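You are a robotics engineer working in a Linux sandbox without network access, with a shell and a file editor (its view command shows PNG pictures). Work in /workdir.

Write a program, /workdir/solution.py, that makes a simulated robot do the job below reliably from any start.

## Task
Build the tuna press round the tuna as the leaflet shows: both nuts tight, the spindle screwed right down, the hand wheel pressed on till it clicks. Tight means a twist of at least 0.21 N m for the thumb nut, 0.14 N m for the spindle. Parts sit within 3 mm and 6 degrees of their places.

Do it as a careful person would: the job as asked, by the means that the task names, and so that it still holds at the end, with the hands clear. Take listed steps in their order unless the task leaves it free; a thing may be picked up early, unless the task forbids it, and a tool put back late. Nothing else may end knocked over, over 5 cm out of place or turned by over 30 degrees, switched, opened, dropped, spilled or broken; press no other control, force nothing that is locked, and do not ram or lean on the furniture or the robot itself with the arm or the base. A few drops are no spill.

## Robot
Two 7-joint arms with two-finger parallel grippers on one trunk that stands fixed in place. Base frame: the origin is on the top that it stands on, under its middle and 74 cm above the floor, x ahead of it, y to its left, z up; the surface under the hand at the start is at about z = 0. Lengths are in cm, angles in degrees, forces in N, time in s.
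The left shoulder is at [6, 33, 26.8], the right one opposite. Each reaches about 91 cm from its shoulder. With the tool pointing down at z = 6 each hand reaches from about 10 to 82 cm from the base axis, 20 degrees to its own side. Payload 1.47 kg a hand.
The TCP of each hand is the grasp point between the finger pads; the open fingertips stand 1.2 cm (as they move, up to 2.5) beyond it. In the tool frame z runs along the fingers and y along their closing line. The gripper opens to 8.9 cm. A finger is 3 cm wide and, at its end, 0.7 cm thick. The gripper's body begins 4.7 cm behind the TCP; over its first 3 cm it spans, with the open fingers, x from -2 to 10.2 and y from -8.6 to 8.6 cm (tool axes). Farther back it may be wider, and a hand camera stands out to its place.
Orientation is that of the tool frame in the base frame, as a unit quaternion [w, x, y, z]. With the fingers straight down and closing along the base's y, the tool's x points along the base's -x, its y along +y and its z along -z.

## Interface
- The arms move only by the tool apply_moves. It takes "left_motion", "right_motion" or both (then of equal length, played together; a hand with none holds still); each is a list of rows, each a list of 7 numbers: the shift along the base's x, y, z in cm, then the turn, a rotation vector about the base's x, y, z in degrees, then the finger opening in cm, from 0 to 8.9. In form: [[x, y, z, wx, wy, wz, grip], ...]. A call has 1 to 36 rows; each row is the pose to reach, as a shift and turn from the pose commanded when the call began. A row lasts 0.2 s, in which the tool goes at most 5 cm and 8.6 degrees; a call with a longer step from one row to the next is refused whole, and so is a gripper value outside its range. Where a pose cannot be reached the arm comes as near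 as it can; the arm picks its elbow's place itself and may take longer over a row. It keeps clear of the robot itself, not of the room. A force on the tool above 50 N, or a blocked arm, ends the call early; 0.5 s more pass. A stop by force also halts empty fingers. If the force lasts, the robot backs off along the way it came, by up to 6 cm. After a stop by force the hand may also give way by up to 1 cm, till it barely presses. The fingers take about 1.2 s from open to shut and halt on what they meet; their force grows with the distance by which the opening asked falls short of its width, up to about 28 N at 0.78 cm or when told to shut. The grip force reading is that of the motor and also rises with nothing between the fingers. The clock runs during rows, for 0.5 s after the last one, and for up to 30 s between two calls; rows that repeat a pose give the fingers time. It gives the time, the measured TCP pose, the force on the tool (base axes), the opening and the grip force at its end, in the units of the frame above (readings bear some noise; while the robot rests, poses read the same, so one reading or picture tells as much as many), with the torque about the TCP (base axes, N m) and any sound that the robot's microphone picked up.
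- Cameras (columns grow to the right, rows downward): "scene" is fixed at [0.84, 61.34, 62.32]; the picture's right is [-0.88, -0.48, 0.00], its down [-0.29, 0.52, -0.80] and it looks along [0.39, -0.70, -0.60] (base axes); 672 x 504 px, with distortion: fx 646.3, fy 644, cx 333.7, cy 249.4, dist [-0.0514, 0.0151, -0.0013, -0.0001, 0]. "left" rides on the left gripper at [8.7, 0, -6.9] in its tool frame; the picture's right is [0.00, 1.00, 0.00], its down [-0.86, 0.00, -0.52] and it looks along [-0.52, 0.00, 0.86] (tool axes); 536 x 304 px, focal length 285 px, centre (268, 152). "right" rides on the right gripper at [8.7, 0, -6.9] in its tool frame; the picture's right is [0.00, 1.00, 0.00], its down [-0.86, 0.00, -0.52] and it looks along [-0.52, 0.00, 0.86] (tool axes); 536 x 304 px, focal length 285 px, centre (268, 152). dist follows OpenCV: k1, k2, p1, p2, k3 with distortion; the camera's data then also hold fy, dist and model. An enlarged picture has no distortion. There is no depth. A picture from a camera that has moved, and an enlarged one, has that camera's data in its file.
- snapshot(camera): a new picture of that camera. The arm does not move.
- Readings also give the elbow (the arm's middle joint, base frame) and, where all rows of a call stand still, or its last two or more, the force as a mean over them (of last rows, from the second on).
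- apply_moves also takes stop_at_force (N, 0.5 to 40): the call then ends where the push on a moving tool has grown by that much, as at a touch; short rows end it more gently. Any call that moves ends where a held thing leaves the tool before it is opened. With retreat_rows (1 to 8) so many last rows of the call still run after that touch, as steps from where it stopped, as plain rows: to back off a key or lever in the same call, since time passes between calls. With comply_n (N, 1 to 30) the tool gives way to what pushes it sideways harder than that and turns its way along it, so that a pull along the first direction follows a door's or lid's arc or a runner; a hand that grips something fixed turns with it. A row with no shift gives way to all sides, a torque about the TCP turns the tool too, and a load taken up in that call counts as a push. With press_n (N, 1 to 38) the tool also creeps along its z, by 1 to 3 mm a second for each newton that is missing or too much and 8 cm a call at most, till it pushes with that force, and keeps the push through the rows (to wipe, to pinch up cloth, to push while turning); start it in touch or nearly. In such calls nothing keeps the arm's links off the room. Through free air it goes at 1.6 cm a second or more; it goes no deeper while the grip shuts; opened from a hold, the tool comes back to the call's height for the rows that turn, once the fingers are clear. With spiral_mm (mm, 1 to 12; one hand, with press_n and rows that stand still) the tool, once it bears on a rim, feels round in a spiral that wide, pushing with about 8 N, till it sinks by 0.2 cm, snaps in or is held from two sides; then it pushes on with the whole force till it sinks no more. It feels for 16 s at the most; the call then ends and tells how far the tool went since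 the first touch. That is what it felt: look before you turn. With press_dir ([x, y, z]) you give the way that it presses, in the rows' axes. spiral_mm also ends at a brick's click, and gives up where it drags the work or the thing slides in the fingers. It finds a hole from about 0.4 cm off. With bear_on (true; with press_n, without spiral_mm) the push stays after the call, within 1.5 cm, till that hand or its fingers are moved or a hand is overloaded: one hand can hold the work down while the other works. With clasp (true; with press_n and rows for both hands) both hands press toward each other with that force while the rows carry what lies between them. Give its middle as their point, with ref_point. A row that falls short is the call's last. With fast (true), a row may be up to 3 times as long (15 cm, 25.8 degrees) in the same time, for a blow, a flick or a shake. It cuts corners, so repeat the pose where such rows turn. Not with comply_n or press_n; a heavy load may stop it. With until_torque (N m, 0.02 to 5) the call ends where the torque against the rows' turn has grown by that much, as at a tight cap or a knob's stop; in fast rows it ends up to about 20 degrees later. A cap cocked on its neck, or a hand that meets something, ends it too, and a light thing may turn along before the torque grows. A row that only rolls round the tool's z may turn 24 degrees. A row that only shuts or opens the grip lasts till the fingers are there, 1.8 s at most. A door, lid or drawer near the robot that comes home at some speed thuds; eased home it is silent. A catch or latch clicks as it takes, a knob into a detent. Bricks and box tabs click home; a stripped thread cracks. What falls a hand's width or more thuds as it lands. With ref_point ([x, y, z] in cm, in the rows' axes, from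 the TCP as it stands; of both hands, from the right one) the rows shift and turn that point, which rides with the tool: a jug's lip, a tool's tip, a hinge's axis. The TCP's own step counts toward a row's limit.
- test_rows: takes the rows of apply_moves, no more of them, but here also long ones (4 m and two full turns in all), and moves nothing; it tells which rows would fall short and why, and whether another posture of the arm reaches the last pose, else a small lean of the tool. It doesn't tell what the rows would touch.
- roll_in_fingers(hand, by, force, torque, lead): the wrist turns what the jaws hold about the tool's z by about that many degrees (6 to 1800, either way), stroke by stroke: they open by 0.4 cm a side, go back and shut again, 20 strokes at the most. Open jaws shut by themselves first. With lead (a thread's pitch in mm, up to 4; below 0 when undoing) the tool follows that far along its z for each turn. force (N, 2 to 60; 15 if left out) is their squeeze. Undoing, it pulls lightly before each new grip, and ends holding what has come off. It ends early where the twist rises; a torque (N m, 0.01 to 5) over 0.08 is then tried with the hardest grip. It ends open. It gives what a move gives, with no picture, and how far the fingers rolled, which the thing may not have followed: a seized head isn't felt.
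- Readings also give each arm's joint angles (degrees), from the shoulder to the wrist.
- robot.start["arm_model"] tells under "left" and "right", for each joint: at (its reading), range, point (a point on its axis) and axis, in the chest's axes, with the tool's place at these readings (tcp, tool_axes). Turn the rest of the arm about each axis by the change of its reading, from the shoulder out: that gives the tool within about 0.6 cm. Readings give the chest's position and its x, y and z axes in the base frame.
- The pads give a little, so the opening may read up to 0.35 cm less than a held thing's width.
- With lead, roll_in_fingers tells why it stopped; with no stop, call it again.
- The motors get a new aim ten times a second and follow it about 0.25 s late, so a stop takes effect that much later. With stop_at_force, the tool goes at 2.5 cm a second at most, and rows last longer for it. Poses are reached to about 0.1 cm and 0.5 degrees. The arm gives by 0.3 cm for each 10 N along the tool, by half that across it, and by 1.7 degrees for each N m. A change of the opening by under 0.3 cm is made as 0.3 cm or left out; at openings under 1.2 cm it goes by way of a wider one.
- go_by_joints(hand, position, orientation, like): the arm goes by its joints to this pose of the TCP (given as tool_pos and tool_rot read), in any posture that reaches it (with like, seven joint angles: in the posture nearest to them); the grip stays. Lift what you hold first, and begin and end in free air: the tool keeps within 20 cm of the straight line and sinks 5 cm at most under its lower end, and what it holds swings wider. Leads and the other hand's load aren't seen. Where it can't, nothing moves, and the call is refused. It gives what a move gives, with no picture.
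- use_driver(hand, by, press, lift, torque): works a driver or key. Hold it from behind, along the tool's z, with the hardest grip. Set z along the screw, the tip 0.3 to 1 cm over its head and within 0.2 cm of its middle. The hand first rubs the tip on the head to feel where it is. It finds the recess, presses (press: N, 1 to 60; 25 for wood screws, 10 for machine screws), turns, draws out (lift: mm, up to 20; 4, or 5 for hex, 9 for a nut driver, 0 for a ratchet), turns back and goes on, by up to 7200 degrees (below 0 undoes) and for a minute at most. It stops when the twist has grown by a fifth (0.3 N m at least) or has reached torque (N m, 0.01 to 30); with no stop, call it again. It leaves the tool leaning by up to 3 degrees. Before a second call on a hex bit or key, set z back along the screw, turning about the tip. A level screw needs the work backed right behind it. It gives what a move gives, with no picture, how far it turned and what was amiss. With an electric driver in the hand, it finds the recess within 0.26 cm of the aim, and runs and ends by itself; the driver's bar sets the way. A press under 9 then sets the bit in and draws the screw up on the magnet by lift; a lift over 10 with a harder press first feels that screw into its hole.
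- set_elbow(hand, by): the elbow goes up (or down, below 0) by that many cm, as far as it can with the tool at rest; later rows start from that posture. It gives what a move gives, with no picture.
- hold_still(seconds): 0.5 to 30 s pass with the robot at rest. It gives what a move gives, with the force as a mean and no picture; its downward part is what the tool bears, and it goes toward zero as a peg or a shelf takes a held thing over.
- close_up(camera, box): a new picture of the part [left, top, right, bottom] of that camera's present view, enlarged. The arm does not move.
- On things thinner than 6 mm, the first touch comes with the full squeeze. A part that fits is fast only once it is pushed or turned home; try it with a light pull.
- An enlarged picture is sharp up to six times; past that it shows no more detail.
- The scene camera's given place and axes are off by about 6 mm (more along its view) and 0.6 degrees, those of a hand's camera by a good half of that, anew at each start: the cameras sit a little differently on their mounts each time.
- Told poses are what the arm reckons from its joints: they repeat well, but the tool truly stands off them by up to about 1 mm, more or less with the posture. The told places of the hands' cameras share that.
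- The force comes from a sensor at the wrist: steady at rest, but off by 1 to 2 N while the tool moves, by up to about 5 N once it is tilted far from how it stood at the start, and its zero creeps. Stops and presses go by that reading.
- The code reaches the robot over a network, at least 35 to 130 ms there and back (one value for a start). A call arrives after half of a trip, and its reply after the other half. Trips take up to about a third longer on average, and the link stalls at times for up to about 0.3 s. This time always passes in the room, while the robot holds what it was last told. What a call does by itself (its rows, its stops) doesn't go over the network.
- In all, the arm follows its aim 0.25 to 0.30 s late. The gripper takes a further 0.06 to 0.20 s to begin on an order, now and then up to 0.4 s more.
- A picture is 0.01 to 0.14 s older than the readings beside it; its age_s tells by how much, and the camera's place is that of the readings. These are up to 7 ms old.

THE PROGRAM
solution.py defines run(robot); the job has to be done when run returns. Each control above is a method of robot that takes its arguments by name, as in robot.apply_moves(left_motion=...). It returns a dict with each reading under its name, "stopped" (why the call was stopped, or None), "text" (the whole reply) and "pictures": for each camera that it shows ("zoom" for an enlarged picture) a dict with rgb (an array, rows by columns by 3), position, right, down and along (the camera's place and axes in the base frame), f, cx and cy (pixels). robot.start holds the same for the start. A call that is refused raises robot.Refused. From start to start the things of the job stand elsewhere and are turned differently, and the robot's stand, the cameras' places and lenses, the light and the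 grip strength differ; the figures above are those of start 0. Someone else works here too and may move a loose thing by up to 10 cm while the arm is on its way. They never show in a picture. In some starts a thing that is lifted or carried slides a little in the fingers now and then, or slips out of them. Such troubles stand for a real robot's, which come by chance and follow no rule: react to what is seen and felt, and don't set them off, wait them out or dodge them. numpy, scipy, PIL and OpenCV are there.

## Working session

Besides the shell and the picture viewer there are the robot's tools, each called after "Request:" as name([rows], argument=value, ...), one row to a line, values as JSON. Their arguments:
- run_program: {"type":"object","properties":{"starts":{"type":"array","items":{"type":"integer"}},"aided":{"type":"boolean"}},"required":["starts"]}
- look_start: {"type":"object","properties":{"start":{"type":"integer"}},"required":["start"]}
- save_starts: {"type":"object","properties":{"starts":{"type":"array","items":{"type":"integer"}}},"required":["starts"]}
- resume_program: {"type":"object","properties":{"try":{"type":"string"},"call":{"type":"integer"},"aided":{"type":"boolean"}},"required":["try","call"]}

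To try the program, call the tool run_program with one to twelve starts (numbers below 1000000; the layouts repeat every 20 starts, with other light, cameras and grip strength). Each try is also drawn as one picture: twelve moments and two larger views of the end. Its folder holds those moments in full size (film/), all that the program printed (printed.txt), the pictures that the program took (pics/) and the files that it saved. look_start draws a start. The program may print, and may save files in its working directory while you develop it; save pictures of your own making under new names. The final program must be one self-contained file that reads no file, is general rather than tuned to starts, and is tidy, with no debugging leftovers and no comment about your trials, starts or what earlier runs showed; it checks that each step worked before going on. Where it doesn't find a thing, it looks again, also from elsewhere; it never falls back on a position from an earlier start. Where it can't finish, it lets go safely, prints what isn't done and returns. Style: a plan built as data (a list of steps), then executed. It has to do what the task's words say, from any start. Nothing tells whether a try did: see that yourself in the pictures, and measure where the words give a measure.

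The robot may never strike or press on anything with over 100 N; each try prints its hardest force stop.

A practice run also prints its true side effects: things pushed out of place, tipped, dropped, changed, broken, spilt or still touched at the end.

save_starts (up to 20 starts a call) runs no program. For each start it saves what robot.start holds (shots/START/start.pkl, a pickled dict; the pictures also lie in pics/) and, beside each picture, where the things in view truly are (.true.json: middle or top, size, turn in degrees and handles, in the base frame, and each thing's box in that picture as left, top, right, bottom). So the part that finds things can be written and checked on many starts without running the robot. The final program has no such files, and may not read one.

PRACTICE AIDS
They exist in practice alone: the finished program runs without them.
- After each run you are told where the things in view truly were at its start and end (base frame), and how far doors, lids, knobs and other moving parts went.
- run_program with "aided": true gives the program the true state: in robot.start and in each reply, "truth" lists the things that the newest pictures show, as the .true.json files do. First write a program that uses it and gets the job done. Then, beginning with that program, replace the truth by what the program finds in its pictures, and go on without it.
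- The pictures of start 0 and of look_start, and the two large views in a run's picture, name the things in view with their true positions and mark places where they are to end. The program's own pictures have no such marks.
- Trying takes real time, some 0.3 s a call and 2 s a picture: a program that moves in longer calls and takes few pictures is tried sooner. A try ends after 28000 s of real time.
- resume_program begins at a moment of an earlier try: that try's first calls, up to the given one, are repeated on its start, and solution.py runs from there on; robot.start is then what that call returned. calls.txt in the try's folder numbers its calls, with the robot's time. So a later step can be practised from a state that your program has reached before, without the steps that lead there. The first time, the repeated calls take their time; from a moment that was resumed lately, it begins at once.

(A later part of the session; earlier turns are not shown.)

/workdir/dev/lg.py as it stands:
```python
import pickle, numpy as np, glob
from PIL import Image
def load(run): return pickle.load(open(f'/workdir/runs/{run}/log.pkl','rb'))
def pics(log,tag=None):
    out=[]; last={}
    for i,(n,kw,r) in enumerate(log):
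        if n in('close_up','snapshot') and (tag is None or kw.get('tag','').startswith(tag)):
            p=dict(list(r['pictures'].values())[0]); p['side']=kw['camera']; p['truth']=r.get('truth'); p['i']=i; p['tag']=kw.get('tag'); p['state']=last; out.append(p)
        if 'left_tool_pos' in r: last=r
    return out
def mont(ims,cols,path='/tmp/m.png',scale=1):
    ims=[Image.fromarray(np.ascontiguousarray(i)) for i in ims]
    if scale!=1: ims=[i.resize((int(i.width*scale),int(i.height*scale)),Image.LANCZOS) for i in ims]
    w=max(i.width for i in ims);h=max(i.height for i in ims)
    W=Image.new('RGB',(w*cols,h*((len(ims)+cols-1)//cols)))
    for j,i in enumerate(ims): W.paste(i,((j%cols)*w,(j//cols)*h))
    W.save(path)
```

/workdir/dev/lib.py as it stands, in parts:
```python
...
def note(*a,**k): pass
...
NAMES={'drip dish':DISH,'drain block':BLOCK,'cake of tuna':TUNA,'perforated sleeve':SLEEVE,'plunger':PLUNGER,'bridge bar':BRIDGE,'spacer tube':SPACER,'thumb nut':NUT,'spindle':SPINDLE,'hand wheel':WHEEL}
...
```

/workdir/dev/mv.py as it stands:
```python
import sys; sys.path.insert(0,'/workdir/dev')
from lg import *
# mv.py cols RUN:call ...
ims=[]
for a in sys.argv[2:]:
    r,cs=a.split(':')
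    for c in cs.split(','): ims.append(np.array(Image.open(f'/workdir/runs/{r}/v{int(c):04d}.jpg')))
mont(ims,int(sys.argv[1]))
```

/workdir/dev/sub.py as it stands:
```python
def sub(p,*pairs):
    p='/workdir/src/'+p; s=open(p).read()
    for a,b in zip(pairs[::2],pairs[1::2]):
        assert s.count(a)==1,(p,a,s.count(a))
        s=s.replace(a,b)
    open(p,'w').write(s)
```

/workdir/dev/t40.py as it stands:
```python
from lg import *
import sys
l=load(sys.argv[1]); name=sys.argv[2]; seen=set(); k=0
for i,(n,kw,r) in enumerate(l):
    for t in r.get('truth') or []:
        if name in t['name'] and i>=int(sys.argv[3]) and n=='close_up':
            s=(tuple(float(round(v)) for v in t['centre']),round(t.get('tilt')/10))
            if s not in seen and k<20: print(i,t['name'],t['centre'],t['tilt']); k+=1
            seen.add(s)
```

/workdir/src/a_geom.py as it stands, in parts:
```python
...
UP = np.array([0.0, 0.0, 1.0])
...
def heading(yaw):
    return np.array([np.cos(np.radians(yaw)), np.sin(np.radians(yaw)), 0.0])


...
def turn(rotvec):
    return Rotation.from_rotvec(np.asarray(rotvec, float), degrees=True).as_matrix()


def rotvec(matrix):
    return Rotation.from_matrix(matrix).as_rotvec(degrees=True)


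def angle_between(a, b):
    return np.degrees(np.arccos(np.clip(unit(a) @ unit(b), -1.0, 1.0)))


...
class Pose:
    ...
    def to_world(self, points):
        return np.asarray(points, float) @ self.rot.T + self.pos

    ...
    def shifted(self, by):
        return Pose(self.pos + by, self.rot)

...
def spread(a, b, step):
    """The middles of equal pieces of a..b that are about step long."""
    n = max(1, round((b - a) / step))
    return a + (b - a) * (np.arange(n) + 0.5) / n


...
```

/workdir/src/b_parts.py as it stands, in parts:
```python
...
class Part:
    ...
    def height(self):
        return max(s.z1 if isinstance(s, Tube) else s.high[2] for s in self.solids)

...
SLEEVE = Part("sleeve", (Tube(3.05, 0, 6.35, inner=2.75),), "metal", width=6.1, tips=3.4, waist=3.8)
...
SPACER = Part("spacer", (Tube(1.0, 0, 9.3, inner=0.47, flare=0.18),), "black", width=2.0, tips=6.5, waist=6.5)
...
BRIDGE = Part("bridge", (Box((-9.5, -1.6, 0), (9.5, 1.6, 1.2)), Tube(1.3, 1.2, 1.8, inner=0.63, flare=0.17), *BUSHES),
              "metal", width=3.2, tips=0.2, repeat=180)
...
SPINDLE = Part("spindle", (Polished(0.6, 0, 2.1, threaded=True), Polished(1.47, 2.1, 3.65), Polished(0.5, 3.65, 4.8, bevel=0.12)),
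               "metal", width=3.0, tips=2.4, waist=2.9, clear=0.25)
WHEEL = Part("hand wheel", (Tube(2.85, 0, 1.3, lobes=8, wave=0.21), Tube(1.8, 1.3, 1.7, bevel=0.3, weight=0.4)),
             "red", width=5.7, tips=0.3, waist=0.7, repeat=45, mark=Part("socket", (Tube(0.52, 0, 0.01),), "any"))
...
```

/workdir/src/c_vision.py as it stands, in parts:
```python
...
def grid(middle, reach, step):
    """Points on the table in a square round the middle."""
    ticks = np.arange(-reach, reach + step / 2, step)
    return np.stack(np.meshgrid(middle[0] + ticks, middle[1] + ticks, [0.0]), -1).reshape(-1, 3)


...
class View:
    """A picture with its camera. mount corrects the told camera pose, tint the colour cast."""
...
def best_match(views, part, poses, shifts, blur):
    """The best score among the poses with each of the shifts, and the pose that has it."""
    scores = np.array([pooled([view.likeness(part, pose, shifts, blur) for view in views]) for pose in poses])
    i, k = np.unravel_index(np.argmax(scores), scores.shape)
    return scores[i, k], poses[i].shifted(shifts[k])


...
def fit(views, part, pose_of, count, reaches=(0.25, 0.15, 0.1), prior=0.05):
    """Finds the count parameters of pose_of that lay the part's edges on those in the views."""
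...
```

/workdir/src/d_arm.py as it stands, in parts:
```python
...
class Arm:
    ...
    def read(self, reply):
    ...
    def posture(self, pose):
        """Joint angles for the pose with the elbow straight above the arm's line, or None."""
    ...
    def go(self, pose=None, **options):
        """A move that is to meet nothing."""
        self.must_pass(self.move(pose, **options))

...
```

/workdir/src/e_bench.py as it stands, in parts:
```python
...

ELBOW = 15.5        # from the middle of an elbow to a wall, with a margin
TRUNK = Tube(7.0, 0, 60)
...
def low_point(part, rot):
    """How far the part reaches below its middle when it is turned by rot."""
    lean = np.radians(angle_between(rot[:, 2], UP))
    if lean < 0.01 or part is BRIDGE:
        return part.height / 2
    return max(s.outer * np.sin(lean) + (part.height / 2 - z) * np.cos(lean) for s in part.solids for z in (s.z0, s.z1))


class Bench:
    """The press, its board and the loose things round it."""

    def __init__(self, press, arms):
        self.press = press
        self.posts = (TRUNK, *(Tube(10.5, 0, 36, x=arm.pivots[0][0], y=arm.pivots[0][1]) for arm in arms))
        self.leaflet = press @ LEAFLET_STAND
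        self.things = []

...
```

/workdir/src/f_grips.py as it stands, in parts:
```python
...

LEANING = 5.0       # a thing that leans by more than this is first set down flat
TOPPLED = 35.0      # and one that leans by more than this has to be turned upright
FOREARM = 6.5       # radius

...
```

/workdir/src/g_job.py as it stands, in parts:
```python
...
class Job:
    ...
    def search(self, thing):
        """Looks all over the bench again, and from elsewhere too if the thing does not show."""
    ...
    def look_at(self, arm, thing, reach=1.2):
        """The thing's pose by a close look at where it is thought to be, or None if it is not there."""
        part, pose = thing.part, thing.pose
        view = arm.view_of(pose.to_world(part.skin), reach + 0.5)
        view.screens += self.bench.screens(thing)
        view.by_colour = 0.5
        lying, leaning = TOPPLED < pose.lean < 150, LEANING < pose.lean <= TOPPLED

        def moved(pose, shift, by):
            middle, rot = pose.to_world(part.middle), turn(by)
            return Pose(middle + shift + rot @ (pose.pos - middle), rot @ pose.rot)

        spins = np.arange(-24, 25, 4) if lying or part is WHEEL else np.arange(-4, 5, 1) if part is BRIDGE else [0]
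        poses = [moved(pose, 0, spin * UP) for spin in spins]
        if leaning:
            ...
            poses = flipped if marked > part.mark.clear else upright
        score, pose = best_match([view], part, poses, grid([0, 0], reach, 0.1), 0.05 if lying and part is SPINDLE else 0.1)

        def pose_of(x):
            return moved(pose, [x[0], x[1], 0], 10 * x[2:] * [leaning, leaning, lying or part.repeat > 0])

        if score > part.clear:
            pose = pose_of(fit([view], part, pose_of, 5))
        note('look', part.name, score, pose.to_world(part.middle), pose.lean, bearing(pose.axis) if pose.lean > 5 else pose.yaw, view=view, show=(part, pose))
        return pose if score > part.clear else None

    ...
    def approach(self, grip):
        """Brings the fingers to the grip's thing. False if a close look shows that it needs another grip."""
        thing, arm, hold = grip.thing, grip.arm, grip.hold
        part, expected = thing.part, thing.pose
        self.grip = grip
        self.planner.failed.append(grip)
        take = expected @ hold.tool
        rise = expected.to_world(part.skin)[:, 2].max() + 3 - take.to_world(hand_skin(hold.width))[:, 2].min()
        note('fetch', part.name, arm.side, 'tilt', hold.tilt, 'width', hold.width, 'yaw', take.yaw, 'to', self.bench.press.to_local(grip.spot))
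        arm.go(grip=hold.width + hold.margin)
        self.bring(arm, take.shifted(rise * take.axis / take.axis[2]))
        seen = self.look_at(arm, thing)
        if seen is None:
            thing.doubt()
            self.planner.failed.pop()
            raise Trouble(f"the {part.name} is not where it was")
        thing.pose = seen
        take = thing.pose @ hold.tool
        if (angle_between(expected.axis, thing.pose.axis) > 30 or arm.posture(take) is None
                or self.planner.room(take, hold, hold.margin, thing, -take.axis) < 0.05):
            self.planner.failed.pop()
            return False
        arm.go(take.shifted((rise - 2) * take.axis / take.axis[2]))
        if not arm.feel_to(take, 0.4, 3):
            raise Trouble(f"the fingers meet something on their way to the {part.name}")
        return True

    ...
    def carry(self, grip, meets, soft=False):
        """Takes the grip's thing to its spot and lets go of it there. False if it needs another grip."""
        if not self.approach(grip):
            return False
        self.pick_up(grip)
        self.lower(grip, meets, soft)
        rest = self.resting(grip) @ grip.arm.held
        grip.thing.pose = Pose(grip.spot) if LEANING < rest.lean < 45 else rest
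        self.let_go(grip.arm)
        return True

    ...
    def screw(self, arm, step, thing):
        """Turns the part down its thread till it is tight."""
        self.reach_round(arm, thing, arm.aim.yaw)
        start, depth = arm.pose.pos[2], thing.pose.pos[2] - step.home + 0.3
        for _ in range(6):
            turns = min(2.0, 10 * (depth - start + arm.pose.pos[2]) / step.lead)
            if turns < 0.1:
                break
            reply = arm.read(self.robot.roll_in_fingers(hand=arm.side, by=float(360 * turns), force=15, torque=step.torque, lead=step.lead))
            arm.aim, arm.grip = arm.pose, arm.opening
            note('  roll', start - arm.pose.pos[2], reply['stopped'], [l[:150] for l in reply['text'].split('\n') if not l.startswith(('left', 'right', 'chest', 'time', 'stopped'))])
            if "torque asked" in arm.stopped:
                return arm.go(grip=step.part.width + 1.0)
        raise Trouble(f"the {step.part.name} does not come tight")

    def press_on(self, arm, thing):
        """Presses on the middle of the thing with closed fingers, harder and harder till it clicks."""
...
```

View /tmp/m.png

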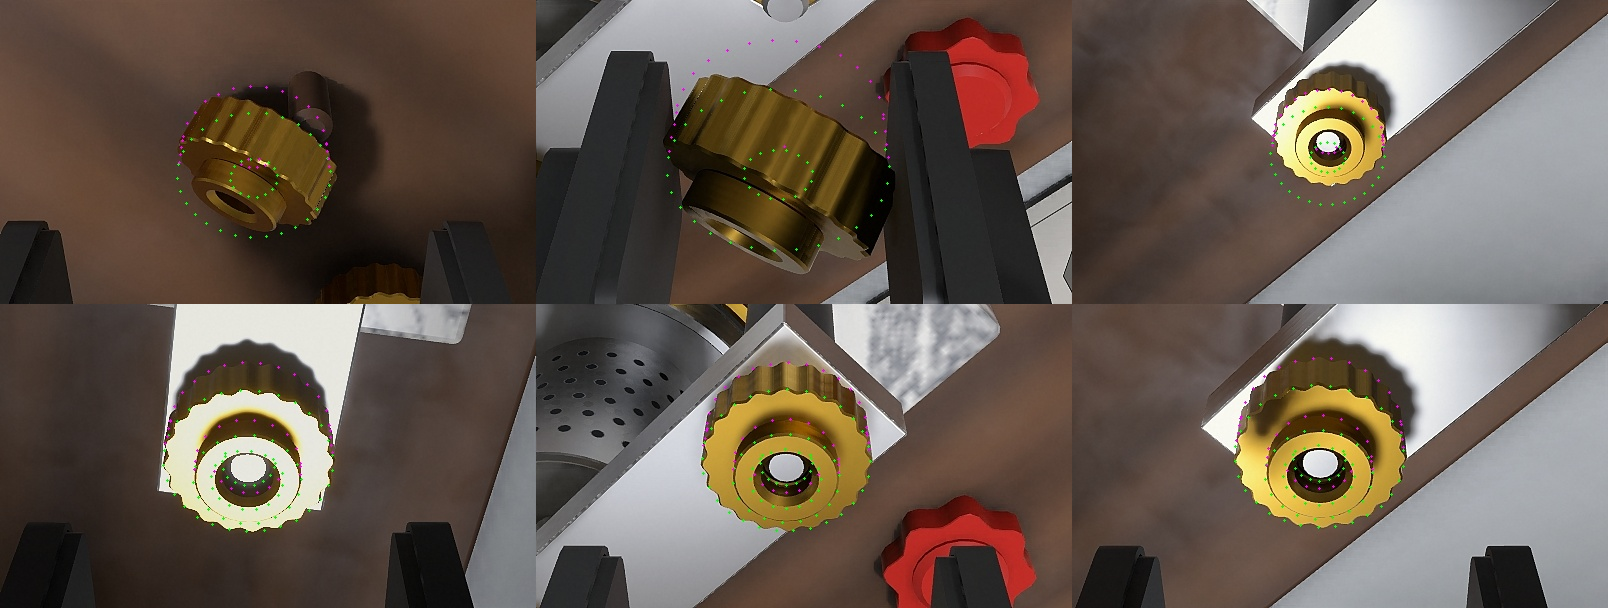

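```bash
cd /workdir/runs; python3 - <<'E'
import glob,re,collections,numpy as np
for key in ('look','in hand'):
    d=collections.defaultdict(list)
    for f in glob.glob('02[12]_*/dbg.txt'):
        for l in open(f):
            m=re.match(r'\s*(\d+) '+key+r' ([a-z ]+) (\d\.\d\d)',l)
            if m: d[m[2]].append((float(m[3]),f[:11].replace('_start','/')+':'+m[1]))
    for k,v in d.items():
        v.sort(); print(key,k,len(v),'med',v[len(v)//2][0],' '.join(f'{a}@{b}' for a,b in v[:7]))
E
```

```text
look drip dish 48 med 0.68 0.01@022/64:76 0.62@022/62:95 0.62@022/68:94 0.63@021/51:95 0.63@022/76:77 0.63@022/76:95 0.64@022/63:94
look drain block 54 med 0.69 0.61@022/60:101 0.63@021/46:101 0.64@021/49:101 0.64@021/51:101 0.64@021/52:119 0.64@022/61:101 0.64@022/64:206
look tuna 45 med 0.57 0.0@021/46:125 0.4@022/63:190 0.42@021/43:148 0.44@021/41:148 0.46@022/62:148 0.47@022/64:236 0.47@022/68:148
look sleeve 57 med 0.68 0.03@022/73:312 0.03@022/73:344 0.09@022/73:381 0.12@022/73:267 0.31@022/73:375 0.56@021/46:227 0.57@021/49:173
look plunger 50 med 0.71 0.48@022/68:238 0.51@021/52:236 0.53@021/45:235 0.55@021/46:274 0.59@021/54:198 0.59@021/55:202 0.59@022/64:365
look spacer 87 med 0.68 0.09@022/68:375 0.54@022/76:366 0.55@022/76:405 0.58@022/63:368 0.58@022/63:429 0.58@022/76:346 0.6@022/62:305
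look bridge 38 med 0.67 0.56@021/41:313 0.57@022/62:327 0.58@021/43:286 0.58@021/46:345 0.58@022/61:408 0.59@021/45:304 0.59@021/52:305
look thumb nut 115 med 0.68 0.26@022/64:652 0.39@022/64:522 0.45@022/64:543 0.45@022/64:684 0.51@022/76:456 0.52@021/54:309 0.52@022/62:394
look spindle 55 med 0.54 0.36@021/52:368 0.38@022/62:470 0.38@022/63:542 0.39@021/43:371 0.4@021/47:417 0.42@021/44:348 0.42@021/49:394
look hand wheel 44 med 0.68 0.51@022/62:589 0.6@021/52:448 0.6@022/64:878 0.62@022/63:590 0.63@022/61:563 0.63@022/62:582 0.63@022/64:852
in hand drip dish 22 med 0.59 0.56@021/46:87 0.56@022/73:124 0.57@021/54:87 0.57@022/68:87 0.58@021/43:87 0.58@021/45:87 0.58@021/47:87
in hand drain block 35 med 0.55 0.45@022/62:112 0.5@021/42:150 0.52@021/42:156 0.52@021/55:112 0.52@022/61:152 0.53@021/42:432 0.53@021/42:438
in hand sleeve 21 med 0.52 0.45@022/62:185 0.46@021/43:185 0.48@022/65:164 0.49@022/63:246 0.49@022/64:292 0.49@022/68:164 0.5@021/51:164
in hand plunger 21 med 0.58 0.27@021/46:251 0.43@021/46:261 0.5@022/61:329 0.52@021/52:228 0.53@021/41:217 0.55@021/45:228 0.55@021/49:191
in hand spacer 41 med 0.62 0.37@021/54:248 0.38@022/64:414 0.53@021/51:214 0.56@021/51:237 0.57@021/45:250 0.57@022/63:420 0.58@021/54:213
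in hand bridge 21 med 0.43 0.31@021/41:298 0.33@021/41:304 0.37@021/45:297 0.38@021/46:338 0.39@022/62:320 0.4@021/43:279 0.4@021/52:298
in hand thumb nut 38 med 0.61 0.23@022/64:559 0.24@022/64:553 0.42@021/46:410 0.44@021/51:338 0.44@022/70:470 0.46@021/44:282 0.51@021/51:287
in hand spindle 40 med 0.46 0.29@022/64:786 0.34@022/60:459 0.34@022/64:764 0.34@022/64:794 0.35@021/51:367 0.36@022/76:510 0.37@021/44:383
in hand hand wheel 17 med 0.63 0.56@021/54:446 0.59@021/51:414 0.6@021/49:475 0.6@022/60:555 0.62@021/52:432 0.62@022/61:573 0.62@022/64:862
```

```bash
cd /workdir; awk '$1>=480 && $1<=770' runs/022_start64/dbg.txt | grep -v '  lower\|  over\|  roll\|gripped\|  push' | cut -c1-130; cd dev; python3 t40.py 022_start64 'thumb' 470;  python3 mv.py 3 022_start64:522,543,553,652,684 022_start62:589
```

```text
 490 spot thumb nut 0.63 [18.94 -24.83 1.95] 0.00 0.00
 490 fetch thumb nut left tilt -12 width 3.00 yaw 67.31 to [13.98 6.05 1.20]
 496 mark 0.57
 496 look thumb nut 0.55 [19.07 -25.07 1.95] 180.00 -90.00
 496 fetch thumb nut left tilt 50 width 3.00 yaw -150.00 to [9.00 -17.00 2.80]
 502 mark 0.49
 502 look thumb nut 0.60 [19.10 -25.08 1.95] 180.00 -90.00
 516 fetch thumb nut left tilt -35 width 3.00 yaw -120.00 to [9.00 -17.00 2.80]
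 522 look thumb nut 0.39 [35.10 -14.82 4.26] 90.00 -120.09
 537 fetch thumb nut left tilt 0 width 3.00 yaw -157.69 to [-0.00 8.00 15.45]
 543 mark 0.22
 543 look thumb nut 0.45 [34.78 -15.31 3.55] 0.00 179.81
 553 in hand thumb nut 0.24 0.21 [0.00 0.00 -0.74]
 559 in hand thumb nut 0.23 0.20 [0.00 0.00 -0.66]
 602 mark 0.17
 602 look thumb nut 0.68 [25.98 9.97 15.45] 0.00 -157.69
 602 SEAT thumb nut [0.02 8.06 14.70]
 602 fetch thumb nut left tilt 0 width 3.00 yaw 112.31 to [0.00 -8.00 15.45]
 607 mark 0.16
 607 look thumb nut 0.71 [17.16 -17.80 1.95] 0.00 89.81
 607 fetch thumb nut left tilt 0 width 3.00 yaw 172.31 to [0.00 -8.00 15.45]
 613 mark 0.15
 613 look thumb nut 0.75 [17.16 -17.87 1.95] 0.00 89.81
 620 DROP thumb nut 43.80
 621   !! apply_moves ['heard: thud']
 621 TROUBLE DROP thumb nut
 646 spot thumb nut 0.41 [7.44 -13.58 0.75] 0.00 0.00
 646 fetch thumb nut left tilt 0 width 3.00 yaw 112.31 to [0.00 -8.00 15.45]
 652 mark 0.28
 652 look thumb nut 0.26 [7.04 -13.48 0.75] 0.00 89.81
 652 TROUBLE the thumb nut is not where it was
 656   !! apply_moves ['left hand out of reach, approached as far as the arm can: row 3 (row 3: the arm would meet the other arm; 
 678 spot thumb nut 0.38 [7.19 -13.83 1.46] 90.00 0.00
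 678 fetch thumb nut left tilt -35 width 3.00 yaw 10.00 to [9.00 -17.00 2.80]
 684 look thumb nut 0.45 [7.52 -13.94 1.46] 90.00 3.25
 690 refused it found no way there; nothing moved [67.00 11.00 6.00 119.00 37.00 65.00 56.00] [40.00 19.00 0.00 117.00 71.00 59.00
 699 fetch thumb nut left tilt 0 width 3.00 yaw -107.50 to [0.00 -8.00 15.45]
 705 mark 0.20
 705 look thumb nut 0.77 [34.87 -15.27 3.55] 0.00 -130.00
 715 in hand thumb nut 0.69 0.70 [0.00 0.00 0.06]
 728 mark 0.13
 728 look thumb nut 0.69 [25.93 -6.09 15.45] 0.00 -157.69
 728 SEAT thumb nut [0.03 -8.00 14.70]
 728 fetch spindle left tilt 0 width 2.94 yaw 50.00 to [13.95 14.05 1.20]
 733 look spindle 0.44 [26.12 -15.24 2.67] 90.00 55.07
 747 fetch spindle left tilt 42 width 3.00 yaw -130.00 to [9.00 -17.00 1.20]
 753 look spindle 0.45 [39.62 15.64 2.67] 90.00 49.05
 764 in hand spindle 0.34 0.27 [0.00 0.00 0.14]
 769 fetch spindle right tilt 0 width 3.00 yaw -27.50 to [0.02 0.23 14.75]
470 thumb nut [17.3, -17.8, 2.0] 0
470 thumb nut [19.2, -25.1, 2.0] 180
522 thumb nut [35.3, -14.5, 4.1] 72
543 thumb nut [34.8, -15.3, 3.6] 18
553 thumb nut [26.0, 9.9, 19.0] 18
559 thumb nut [26.0, 9.9, 16.7] 18
602 thumb nut [26.0, 10.0, 15.4] 0
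627 thumb nut [7.6, -13.9, 1.5] 90
705 thumb nut [35.0, -15.1, 3.6] 0
715 thumb nut [26.0, -6.0, 19.0] 0
728 thumb nut [26.0, -6.0, 15.4] 0
```

View /tmp/m.png

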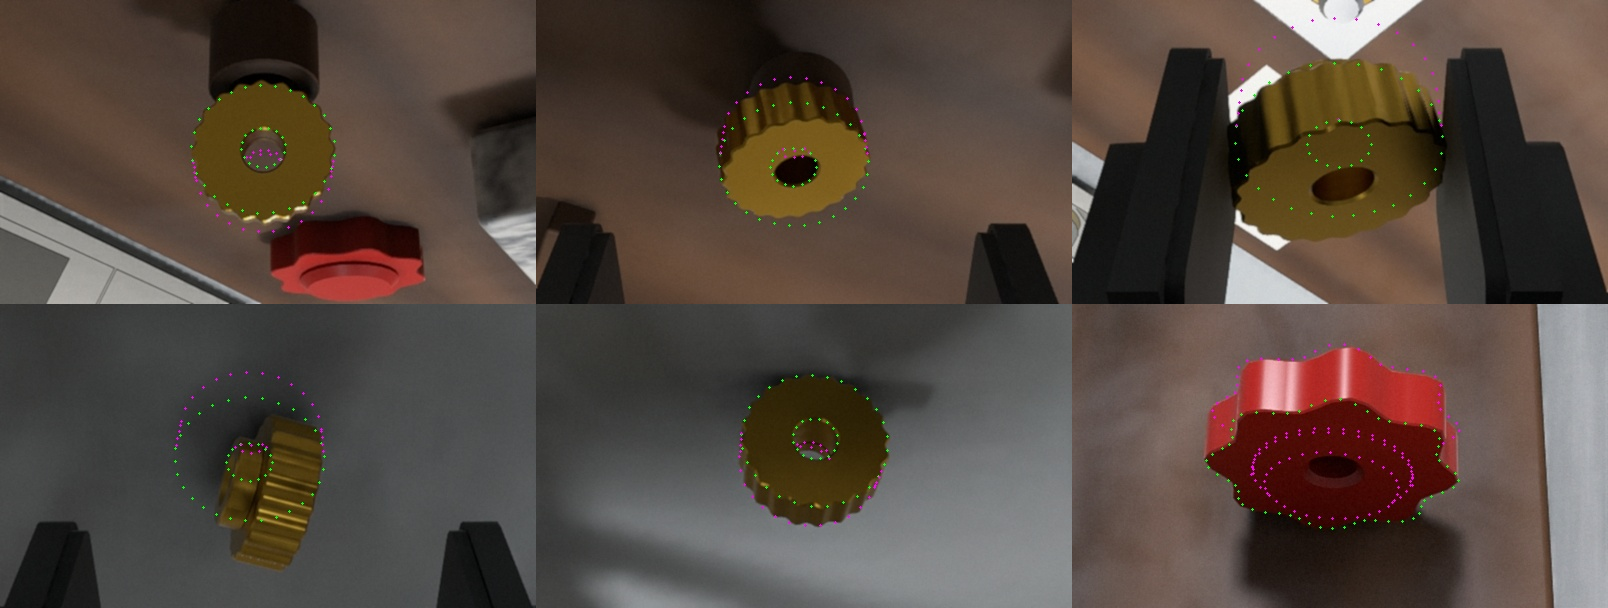

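```bash
cd /workdir; awk '$1>=490' runs/022_start62/dbg.txt | grep -v '  lower\|  over\|  roll\|gripped\|  push' | cut -c1-130; cd dev; python3 t40.py 022_start62 'wheel' 470; cat t36.py; python3 mv.py 3 022_start62:$(ls ../runs/022_start62/v*.jpg | sed 's/.*v0*//; s/.jpg//' | awk '$1>500' | tail -6 | paste -sd,)
```

```text
 494 look spindle 0.48 [39.94 -19.99 3.60] 0.00 150.00
 504 in hand spindle 0.59 0.56 [0.00 0.00 0.02]
 515 look spindle 0.52 [31.12 -2.97 15.60] 0.00 112.61
 515 SEAT spindle [0.11 0.05 13.20]
 515 fetch hand wheel right tilt 0 width 5.70 yaw 118.47 to [0.16 -0.04 17.60]
 520 mark 0.03
 520 look hand wheel 0.64 [44.40 -9.83 2.05] 0.00 95.46
 527 DROP hand wheel 73.91
 528   !! apply_moves ['heard: thud']
 528 TROUBLE DROP hand wheel
 555 spot hand wheel 0.59 [45.41 -12.45 2.05] 180.00 0.00
 555 fetch hand wheel right tilt 50 width 5.70 yaw 90.00 to [14.00 0.01 1.20]
 560 mark 0.75
 560 look hand wheel 0.72 [45.40 -12.35 2.05] 180.00 -90.14
 566 refused it found no way there; nothing moved [9.00 1.00 -2.00 139.00 66.00 56.00 -130.00] [25.00 1.00 0.00 135.00 60.00 42.00
 575 fetch hand wheel left tilt 50 width 5.70 yaw -90.00 to [13.99 14.01 1.20]
 582 look hand wheel 0.63 [45.42 -3.14 4.05] 90.00 -88.85
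 582 fetch hand wheel right tilt 50 width 5.70 yaw 91.15 to [14.00 0.01 1.20]
 589 look hand wheel 0.51 [45.46 -3.18 4.05] 90.00 -91.84
 595 refused it found no way there; nothing moved [12.00 3.00 8.00 137.00 74.00 47.00 -125.00] [27.00 3.00 0.00 134.00 62.00 41.00
 605 fetch hand wheel left tilt 0 width 5.70 yaw -115.50 to [0.07 0.03 17.60]
 612 mark 0.87
 612 look hand wheel 0.72 [44.84 -2.92 2.05] 180.00 90.47
 612 fetch hand wheel right tilt 50 width 5.70 yaw 90.00 to [14.00 0.01 1.20]
 619 mark 0.64
 619 look hand wheel 0.69 [44.95 -2.89 2.05] 180.00 90.73
 625 refused it found no way there; nothing moved [9.00 4.00 14.00 136.00 74.00 47.00 -125.00] [25.00 1.00 0.00 135.00 60.00 42.00
 634 fetch hand wheel left tilt 50 width 5.70 yaw -90.00 to [13.99 14.01 1.20]
 641 look hand wheel 0.72 [44.80 -2.73 4.05] 90.00 90.09
 647 refused it found no way there; nothing moved [22.00 6.00 7.00 133.00 77.00 43.00 -123.00] [15.00 -2.00 0.00 139.00 57.00 48.0
 656 fetch hand wheel left tilt 0 width 5.70 yaw -104.65 to [0.07 0.03 17.60]
 662 mark 0.04
 662 look hand wheel 0.68 [44.99 10.96 2.05] 0.00 -127.08
 672 in hand hand wheel 0.67 0.64 [0.00 0.00 -0.02]
 681   press 8 [30.97 -2.97 20.96] [-0.50 2.60 7.40] None 
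 682   press 16 [30.98 -2.98 20.95] [-3.30 6.40 16.30] None 
 683   press 24 [30.99 -2.99 20.93] [-5.60 9.60 23.80] None 
 684   !! apply_moves ['heard: snap']
 684   press 30 [30.96 -2.96 20.85] [-8.80 14.40 30.20] snap 
 688 mark 0.03
 688 look hand wheel 0.67 [30.96 -2.96 17.60] 0.00 -157.68
 688 SEAT hand wheel [0.05 -0.02 16.75]
470 hand wheel [44.4, -9.9, 2.1] 0
535 hand wheel [45.4, -12.4, 2.1] 180
582 hand wheel [45.5, -2.8, 4.0] 90
612 hand wheel [44.9, -2.9, 2.1] 180
641 hand wheel [44.9, -2.8, 4.0] 90
662 hand wheel [45.1, 11.0, 2.1] 0
672 hand wheel [31.1, -2.9, 21.3] 0
688 hand wheel [31.1, -3.0, 17.6] 0
# mark scores on logged close looks: t36.py RUNGLOB...
from lib import *
import sys,glob,os,re
inv={v.name:k for k,v in NAMES.items()}; out={}
for d in sorted(sum([glob.glob('/workdir/runs/'+g+'*') for g in sys.argv[1:]],[])):
    run=os.path.basename(d); l=load(run); txt=open(d+'/dbg.txt').read(); P={p['i']:p for p in pics(l)}
    mount={m[1]:np.array(m[2].split(),float)[3:] for m in re.finditer(r'calib (\w+) \[(.*?)\]',txt)}
    for m in re.finditer(r'(\d+) look (drain block|hand wheel) (\S+) \[(.*?)\] (\S+) (\S+)',txt):
        part=NAMES[m[2]]; c=np.array(m[4].split(),float); p=P[int(m[1])]; v=View(p,mount[p['side']],np.ones(3)); v.by_colour=.5
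        T=[t for t in p['truth'] if t['name']==m[2]]
        if not T or 5<T[0]['tilt']<170 or np.linalg.norm(T[0]['centre']-c)>1: continue
        rots=[turn(s*UP)@turn([180,0,0]) for s in (range(0,45,4) if part is WHEEL else [0])]
        over=best_match([v],part,[Pose(c-r@part.middle,r) for r in rots],grid([0,0],1.2,.1),.1)[1]
        sc=best_match([v],part.mark,[over],grid([0,0],.1,.05),.05)[0]
        out.setdefault((m[2],T[0]['tilt']>90),[]).append(int(100*sc))
for k,a in out.items(): print(k,sorted(a))
```

View /tmp/m.png

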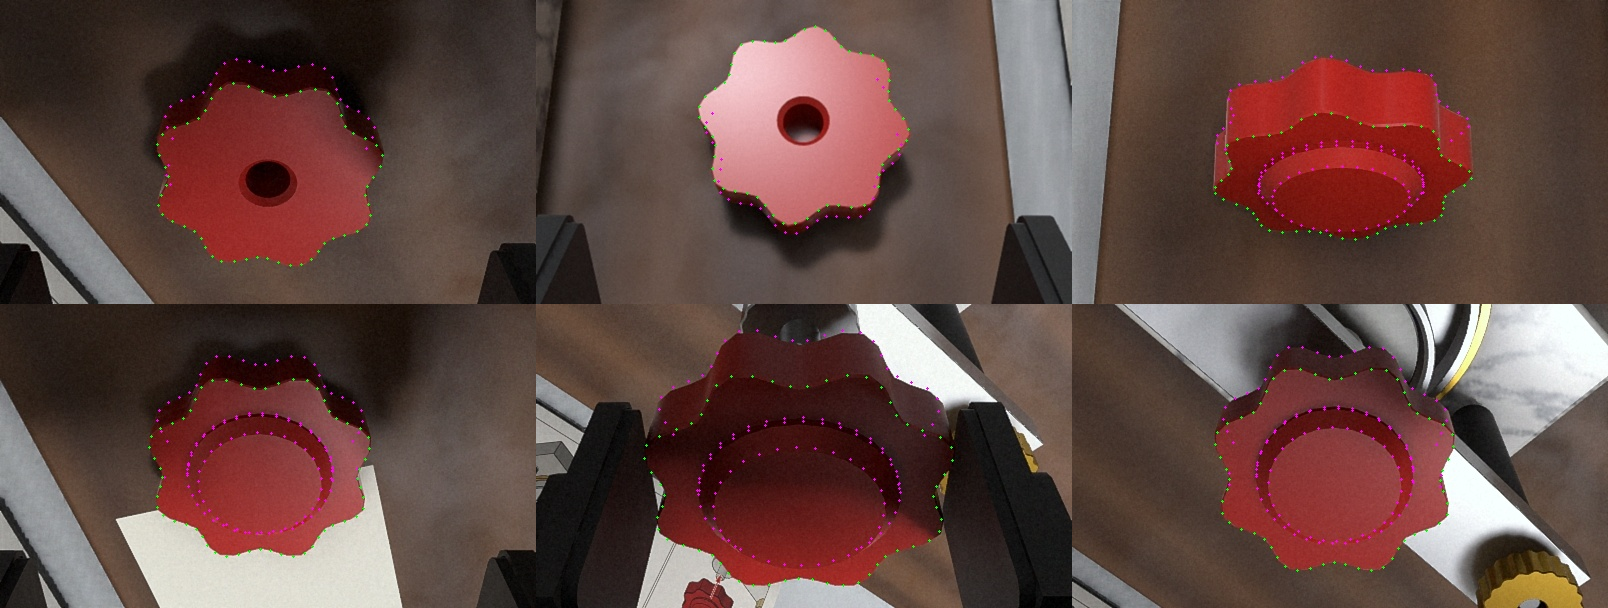

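```bash
cd /workdir/dev && cat > e1.py <<'E'
from sub import sub
def cut(f,a,b,new=''):
    p='/workdir/src/'+f; s=open(p).read(); i=s.index(a); j=s.index(b,i) if b else len(s); open(p,'w').write(s[:i]+new+s[j:])
cut('g_job.py',"        lying, leaning = TOPPLED","        note('look'",'''        score, pose = close_match(view, part, pose, reach)
        if score < 1.6 * part.clear and thing.fallen and part not in (BRIDGE, SPINDLE):
            other_score, other = close_match(view, part, any_attitude(view, part, thing.pose, reach + 0.4), 0.5)
            if other_score > max(1.4 * part.clear, 1.15 * score):
                score, pose = other_score, other
''')
sub('f_grips.py','''LEANING = 5.0       # a thing that leans by more than this is first set down flat
TOPPLED = 35.0      # and one that leans by more than this has to be turned upright
''','')
sub('e_bench.py','''ELBOW = 15.5''','''LEANING = 5.0       # a thing that leans by more than this is first set down flat
TOPPLED = 35.0      # and one that leans by more than this has to be turned upright
ELBOW = 15.5''',
'''class Bench:''','''def tumbled(part, pose, by):
    """The pose turned about the part's middle, with its lowest point kept at the same height."""
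    rot = turn(by) @ pose.rot
    middle = pose.to_world(part.middle) + (low_point(part, rot) - low_point(part, pose.rot)) * UP
    return Pose(middle - rot @ part.middle, rot)


def close_match(view, part, pose, reach):
    """The part's score and pose in a close view, given about where and how it rests."""
    askew = min(abs(pose.lean - lean) for lean in (0, part.side, 180)) > LEANING
    lying, shifts = TOPPLED < pose.lean < 150, grid([0, 0], reach, 0.1)
    spins = np.arange(-24, 25, 4) if lying or part is WHEEL else np.arange(-4, 5, 1) if part is BRIDGE else [0]
    poses = [tumbled(part, pose, spin * UP) for spin in spins]
    if askew:
        poses = [tumbled(part, pose, pose.rot @ [a, b, 0]) for a, b in product((-8, -4, 0, 4, 8), repeat=2)]
    elif lying and part not in (SPACER, SLEEVE):
        poses += [tumbled(part, pose, 180 * UP) for pose in poses]
    elif part.mark:
        upright, flipped = sorted((poses, [tumbled(part, pose, [180, 0, 0]) for pose in poses]), key=lambda poses: poses[0].lean)
        underside = best_match([view], part, flipped, shifts, 0.1)[1]
        marked = best_match([view], part.mark, [underside], grid([0, 0], 0.1, 0.05), 0.05)[0] > part.mark.clear
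        poses = flipped if marked else upright
    score, pose = best_match([view], part, poses, shifts, 0.05 if lying and part is SPINDLE else 0.1)

    def pose_of(x):
        return tumbled(part, pose, 10 * x[2:] * [askew, askew, lying or part.repeat > 0]).shifted([*x[:2], 0])

    return score, pose_of(fit([view], part, pose_of, 5)) if score > part.clear else pose


def any_attitude(view, part, pose, reach):
    """Roughly how a part near the pose rests, if it may be propped up in any way."""
    upright = tumbled(part, pose, -rotvec(pose.rot))
    leans = [lean * heading(yaw) for lean in range(0, 181, 15) for yaw in spread(0, 360, 15 / max(np.sin(np.radians(lean)), 0.01))]
    return best_match([view], part, [tumbled(part, upright, lean) for lean in leans], grid([0, 0], reach, 0.2), 0.15)[1]


class Bench:''')
sub('g_job.py','''                return arm.go(grip=step.part.width + 1.0)
''','''                return arm.go(grip=step.part.width + 1.0)
            if "nothing" in arm.stopped:
                break
''')
E
python3 e1.py
cat > t42.py <<'E'
# general attitude search on logged looks
from lib import *
import sys,re,time
inv={v.name:k for k,v in NAMES.items()}
for a in sys.argv[1:]:
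    run,cs=a.split(':'); l=load(run); txt=open(f'/workdir/runs/{run}/dbg.txt').read(); P={p['i']:p for p in pics(l)}
    mount={m[1]:np.array(m[2].split(),float)[3:] for m in re.finditer(r'calib (\w+) \[(.*?)\]',txt)}
    for c in cs.split(','):
        m=re.search(r'\b'+c+r' look ([a-z ]+) (\S+) \[(.*?)\] (\S+) (\S+)',txt); part=[p for p in NAMES.values() if p.name==m[1]][0]
        mid=np.array(m[3].split(),float); lean=float(m[4]); rot=turn(lean*heading(float(m[5])+90)); pose=Pose(mid-rot@part.middle,rot)
        p=P[int(c)]; v=View(p,mount[p['side']],np.ones(3)); v.by_colour=.5; t=time.time()
        s0,p0=close_match(v,part,pose,1.2); s1,p1=close_match(v,part,any_attitude(v,part,pose,1.6),.5)
        T=sorted([(round(np.linalg.norm(t['centre']-mid),1),t['tilt'],t['centre']) for t in p['truth'] if NAMES.get(t['name']) is part])[:1]
        print(run,c,part.name,f'{s0:.2f} {p0.lean:.0f} -> {s1:.2f} {p1.lean:.0f}',p1.to_world(part.middle),T,f'{time.time()-t:.1f}s')
E
python3 t42.py 024_start68:537,330 022_start64:522,543,652,684,705,496 022_start73:267,312,344,375,381,231 022_start68:375,238 022_start62:582,589,641 022_start63:190
```

```text
024_start68 537 thumb nut 0.29 0 -> 0.41 17 [ 38.91 -38.68   2.19] [(np.float64(0.8), 139, [38.5, -38.7, 2.7])] 0.7s
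024_start68 330 spacer 0.34 90 -> 0.40 58 [ 44.15 -30.15   4.51] [(np.float64(0.2), 90, [43.7, -31.1, 2.2])] 0.7s
022_start64 522 thumb nut 0.40 90 -> 0.61 63 [ 34.8  -15.32   4.21] [(np.float64(0.4), 72, [35.3, -14.5, 4.1])] 0.8s
022_start64 543 thumb nut 0.44 0 -> 0.72 20 [ 34.56 -15.48   3.82] [(np.float64(0.1), 18, [34.8, -15.3, 3.6])] 0.7s
022_start64 652 thumb nut 0.26 0 -> 0.55 77 [  7.8  -13.88   1.48] [(np.float64(1.0), 90, [7.6, -13.9, 1.5])] 0.8s
022_start64 684 thumb nut 0.44 90 -> 0.59 56 [  7.7  -13.95   1.35] [(np.float64(0.1), 90, [7.6, -13.9, 1.5])] 0.8s
022_start64 705 thumb nut 0.78 0 -> 0.78 0 [ 34.86 -15.28   3.55] [(np.float64(0.2), 0, [35.0, -15.1, 3.6])] 0.6s
022_start64 496 thumb nut 0.56 180 -> 0.56 180 [ 19.07 -25.06   1.95] [(np.float64(0.1), 180, [19.2, -25.1, 2.0])] 0.7s
022_start73 267 sleeve 0.12 90 -> 0.57 133 [14.79  6.18  4.4 ] [] 0.8s
022_start73 312 sleeve 0.03 90 -> 0.46 16 [13.63  4.92  3.89] [] 0.8s
022_start73 344 sleeve 0.04 90 -> 0.51 147 [15.32  8.81  4.33] [] 0.8s
022_start73 375 sleeve 0.32 90 -> 0.66 109 [16.16 -5.47  3.91] [] 0.9s
022_start73 381 sleeve 0.08 90 -> 0.50 112 [17.53 -5.81  4.  ] [] 0.8s
022_start73 231 sleeve 0.68 0 -> 0.68 0 [49.42 29.03  3.17] [(np.float64(0.1), 0, [49.4, 29.1, 3.2])] 0.8s
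022_start68 375 spacer 0.17 0 -> 0.35 128 [ 38.85 -38.96   4.86] [(np.float64(10.7), 90, [43.7, -31.1, 2.2])] 0.7s
022_start68 238 plunger 0.49 0 -> 0.49 0 [31.   -8.07 11.4 ] [(np.float64(0.1), 0, [31.0, -8.1, 11.4])] 0.7s
022_start62 582 hand wheel 0.59 90 -> 0.70 90 [45.36 -2.74  4.05] [(np.float64(0.4), 90, [45.5, -2.8, 4.0])] 0.9s
022_start62 589 hand wheel 0.63 90 -> 0.75 90 [45.45 -2.78  4.05] [(np.float64(0.4), 90, [45.5, -2.8, 4.0])] 0.9s
022_start62 641 hand wheel 0.58 90 -> 0.72 90 [44.8  -2.74  4.05] [(np.float64(0.1), 90, [44.9, -2.8, 4.0])] 0.9s
022_start63 190 tuna 0.40 0 -> 0.40 0 [26.09 -2.93  8.2 ] [(np.float64(0.1), 0, [26.1, -3.0, 8.2])] 0.5s
```

```bash
cd /workdir/dev && sed -i 's/^for a in sys.argv\[1:\]:/ims=[]\nfor a in sys.argv[1:]:/' t42.py && echo "        ims.append(draw(v,[(part,p1)]))
mont(ims,3)" >> t42.py && python3 t42.py 024_start68:537,330 022_start64:684 022_start73:267,312,375 >/dev/null
```

```text
(no output)
```

View /tmp/m.png

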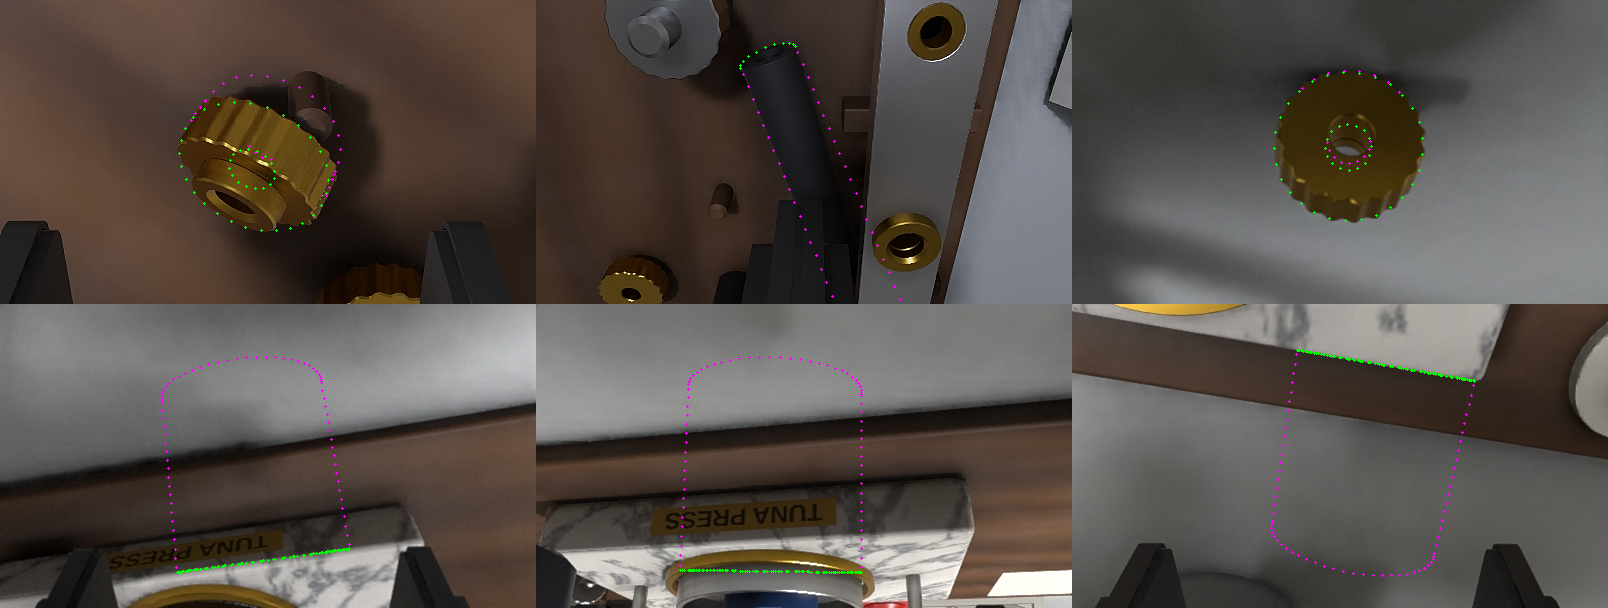

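```bash
cd /workdir/dev && cat > e1.py <<'E'
from sub import sub
def cut(f,a,b,new=''):
    p='/workdir/src/'+f; s=open(p).read(); i=s.index(a); j=s.index(b,i) if b else len(s); open(p,'w').write(s[:i]+new+s[j:])
cut('g_job.py',"        if score < 1.6 * part.clear and thing.fallen","        note('look'",'''        if thing.fallen and part.clear < score < 1.6 * part.clear and not TOPPLED < pose.lean < 150 and part is not BRIDGE:
            propped_score, propped = close_match(view, part, pose, 0.6, tilts=range(-24, 25, 6))
            if propped_score > 1.2 * score:
                score, pose = propped_score, propped
''')
cut('e_bench.py','def any_attitude','class Bench:')
sub('e_bench.py','''def close_match(view, part, pose, reach):
    """The part's score and pose in a close view, given about where and how it rests."""
    askew = min(abs(pose.lean - lean) for lean in (0, part.side, 180)) > LEANING
    lying, shifts = TOPPLED < pose.lean < 150, grid([0, 0], reach, 0.1)
''','''def close_match(view, part, pose, reach, tilts=()):
    """The part's score and pose in a close view, given about where and how it rests, and the tilts to try."""
    lying, shifts = TOPPLED < pose.lean < 150, grid([0, 0], reach, 0.1)
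    if not lying and LEANING < pose.lean < 180 - LEANING:
        tilts = tilts or range(-8, 9, 4)
''',
'''    if askew:
        poses = [tumbled(part, pose, pose.rot @ [a, b, 0]) for a, b in product((-8, -4, 0, 4, 8), repeat=2)]
    elif lying and part not in (SPACER, SLEEVE):
        poses += [tumbled(part, pose, 180 * UP) for pose in poses]
''','''    if tilts:
        poses = [tumbled(part, pose, [a, b, 0]) for a, b in product(tilts, repeat=2)]
    elif lying:
        poses += [tumbled(part, pose, 180 * UP) for pose in poses if part not in (SPACER, SLEEVE)]
''',
'[askew, askew, lying or part.repeat > 0]','[bool(tilts), bool(tilts), lying or part.repeat > 0]')
sub('g_job.py',
'''        if (angle_between(expected.axis, thing.pose.axis) > 30 or arm.posture(take) is None
''','''        if (angle_between(expected.axis, seen.axis) > 30 or expected.lean < LEANING < seen.lean or arm.posture(take) is None
''',
'''        grip.thing.pose = Pose(grip.spot) if LEANING < rest.lean < 45 else rest
''','''        grip.thing.pose = Pose(grip.spot) if LEANING < rest.lean < 45 else rest
        grip.thing.trail = [grip.spot]
''')
E
python3 e1.py; grep -n "rest = self.resting" -A5 ../src/g_job.py
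sed -i 's/s1,p1=close_match(v,part,any_attitude(v,part,pose,1.6),.5)/s1,p1=close_match(v,part,p0,.6,range(-24,25,6))/' t42.py;  python3 t42.py 024_start68:537 022_start64:543,652,705,496,607 022_start73:231 022_start68:238,148 022_start63:190 022_start76:456,366 022_start62:394 021_start54:309 021_start52:236,448 021_start43:148
```

```text
310:        rest = self.resting(grip) @ grip.arm.held
311-        grip.thing.pose = Pose(grip.spot) if LEANING < rest.lean < 45 else rest
312-        grip.thing.trail = [grip.spot]
313-        self.let_go(grip.arm)
314-        return True
315-
024_start68 537 thumb nut 0.29 0 -> 0.40 18 [ 38.91 -38.69   2.19] [(np.float64(0.8), 139, [38.5, -38.7, 2.7])] 0.3s
022_start64 543 thumb nut 0.44 0 -> 0.71 20 [ 34.56 -15.48   3.82] [(np.float64(0.1), 18, [34.8, -15.3, 3.6])] 0.3s
022_start64 652 thumb nut 0.26 0 -> 0.27 6 [  7.14 -13.58   0.84] [(np.float64(1.0), 90, [7.6, -13.9, 1.5])] 0.2s
022_start64 705 thumb nut 0.78 0 -> 0.78 2 [ 34.85 -15.32   3.58] [(np.float64(0.2), 0, [35.0, -15.1, 3.6])] 0.3s
022_start64 496 thumb nut 0.56 180 -> 0.56 179 [ 19.07 -25.04   1.97] [(np.float64(0.1), 180, [19.2, -25.1, 2.0])] 0.3s
022_start64 607 thumb nut 0.71 0 -> 0.73 2 [ 17.14 -17.77   1.98] [(np.float64(0.1), 0, [17.3, -17.8, 2.0])] 0.3s
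022_start73 231 sleeve 0.68 0 -> 0.68 0 [49.42 29.02  3.17] [(np.float64(0.1), 0, [49.4, 29.1, 3.2])] 0.3s
022_start68 238 plunger 0.49 0 -> 0.49 1 [31.01 -8.07 11.4 ] [(np.float64(0.1), 0, [31.0, -8.1, 11.4])] 0.3s
022_start68 148 tuna 0.47 0 -> 0.47 4 [31.14 -8.2   8.35] [(np.float64(0.1), 0, [31.0, -8.1, 8.2])] 0.3s
022_start63 190 tuna 0.40 0 -> 0.41 4 [26.28 -3.17  8.39] [(np.float64(0.1), 0, [26.1, -3.0, 8.2])] 0.3s
022_start76 456 thumb nut 0.50 0 -> 0.51 3 [30.94  4.95 15.49] [(np.float64(0.1), 0, [31.0, 5.0, 15.4])] 0.3s
022_start76 366 spacer 0.55 90 -> 0.60 96 [44.34 12.25  2.65] [(np.float64(0.7), 90, [44.1, 12.6, 2.2])] 0.3s
022_start62 394 thumb nut 0.50 0 -> 0.50 2 [31.    4.96 15.48] [(np.float64(0.1), 0, [31.0, 5.0, 15.4])] 0.3s
021_start54 309 thumb nut 0.52 180 -> 0.52 178 [ 28.9  -41.02   0.79] [(np.float64(0.1), 180, [28.9, -40.9, 0.8])] 0.4s
021_start52 236 plunger 0.55 0 -> 0.55 1 [26.09  2.02 11.4 ] [(np.float64(0.1), 0, [26.0, 2.0, 11.4])] 0.3s
021_start52 448 hand wheel 0.62 0 -> 0.62 0 [26.11  2.12 17.6 ] [(np.float64(0.2), 0, [26.0, 2.0, 17.6])] 0.5s
021_start43 148 tuna 0.32 0 -> 0.31 1 [26.04 -3.05  8.2 ] [(np.float64(0.1), 0, [26.0, -3.0, 8.2])] 0.2s
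```

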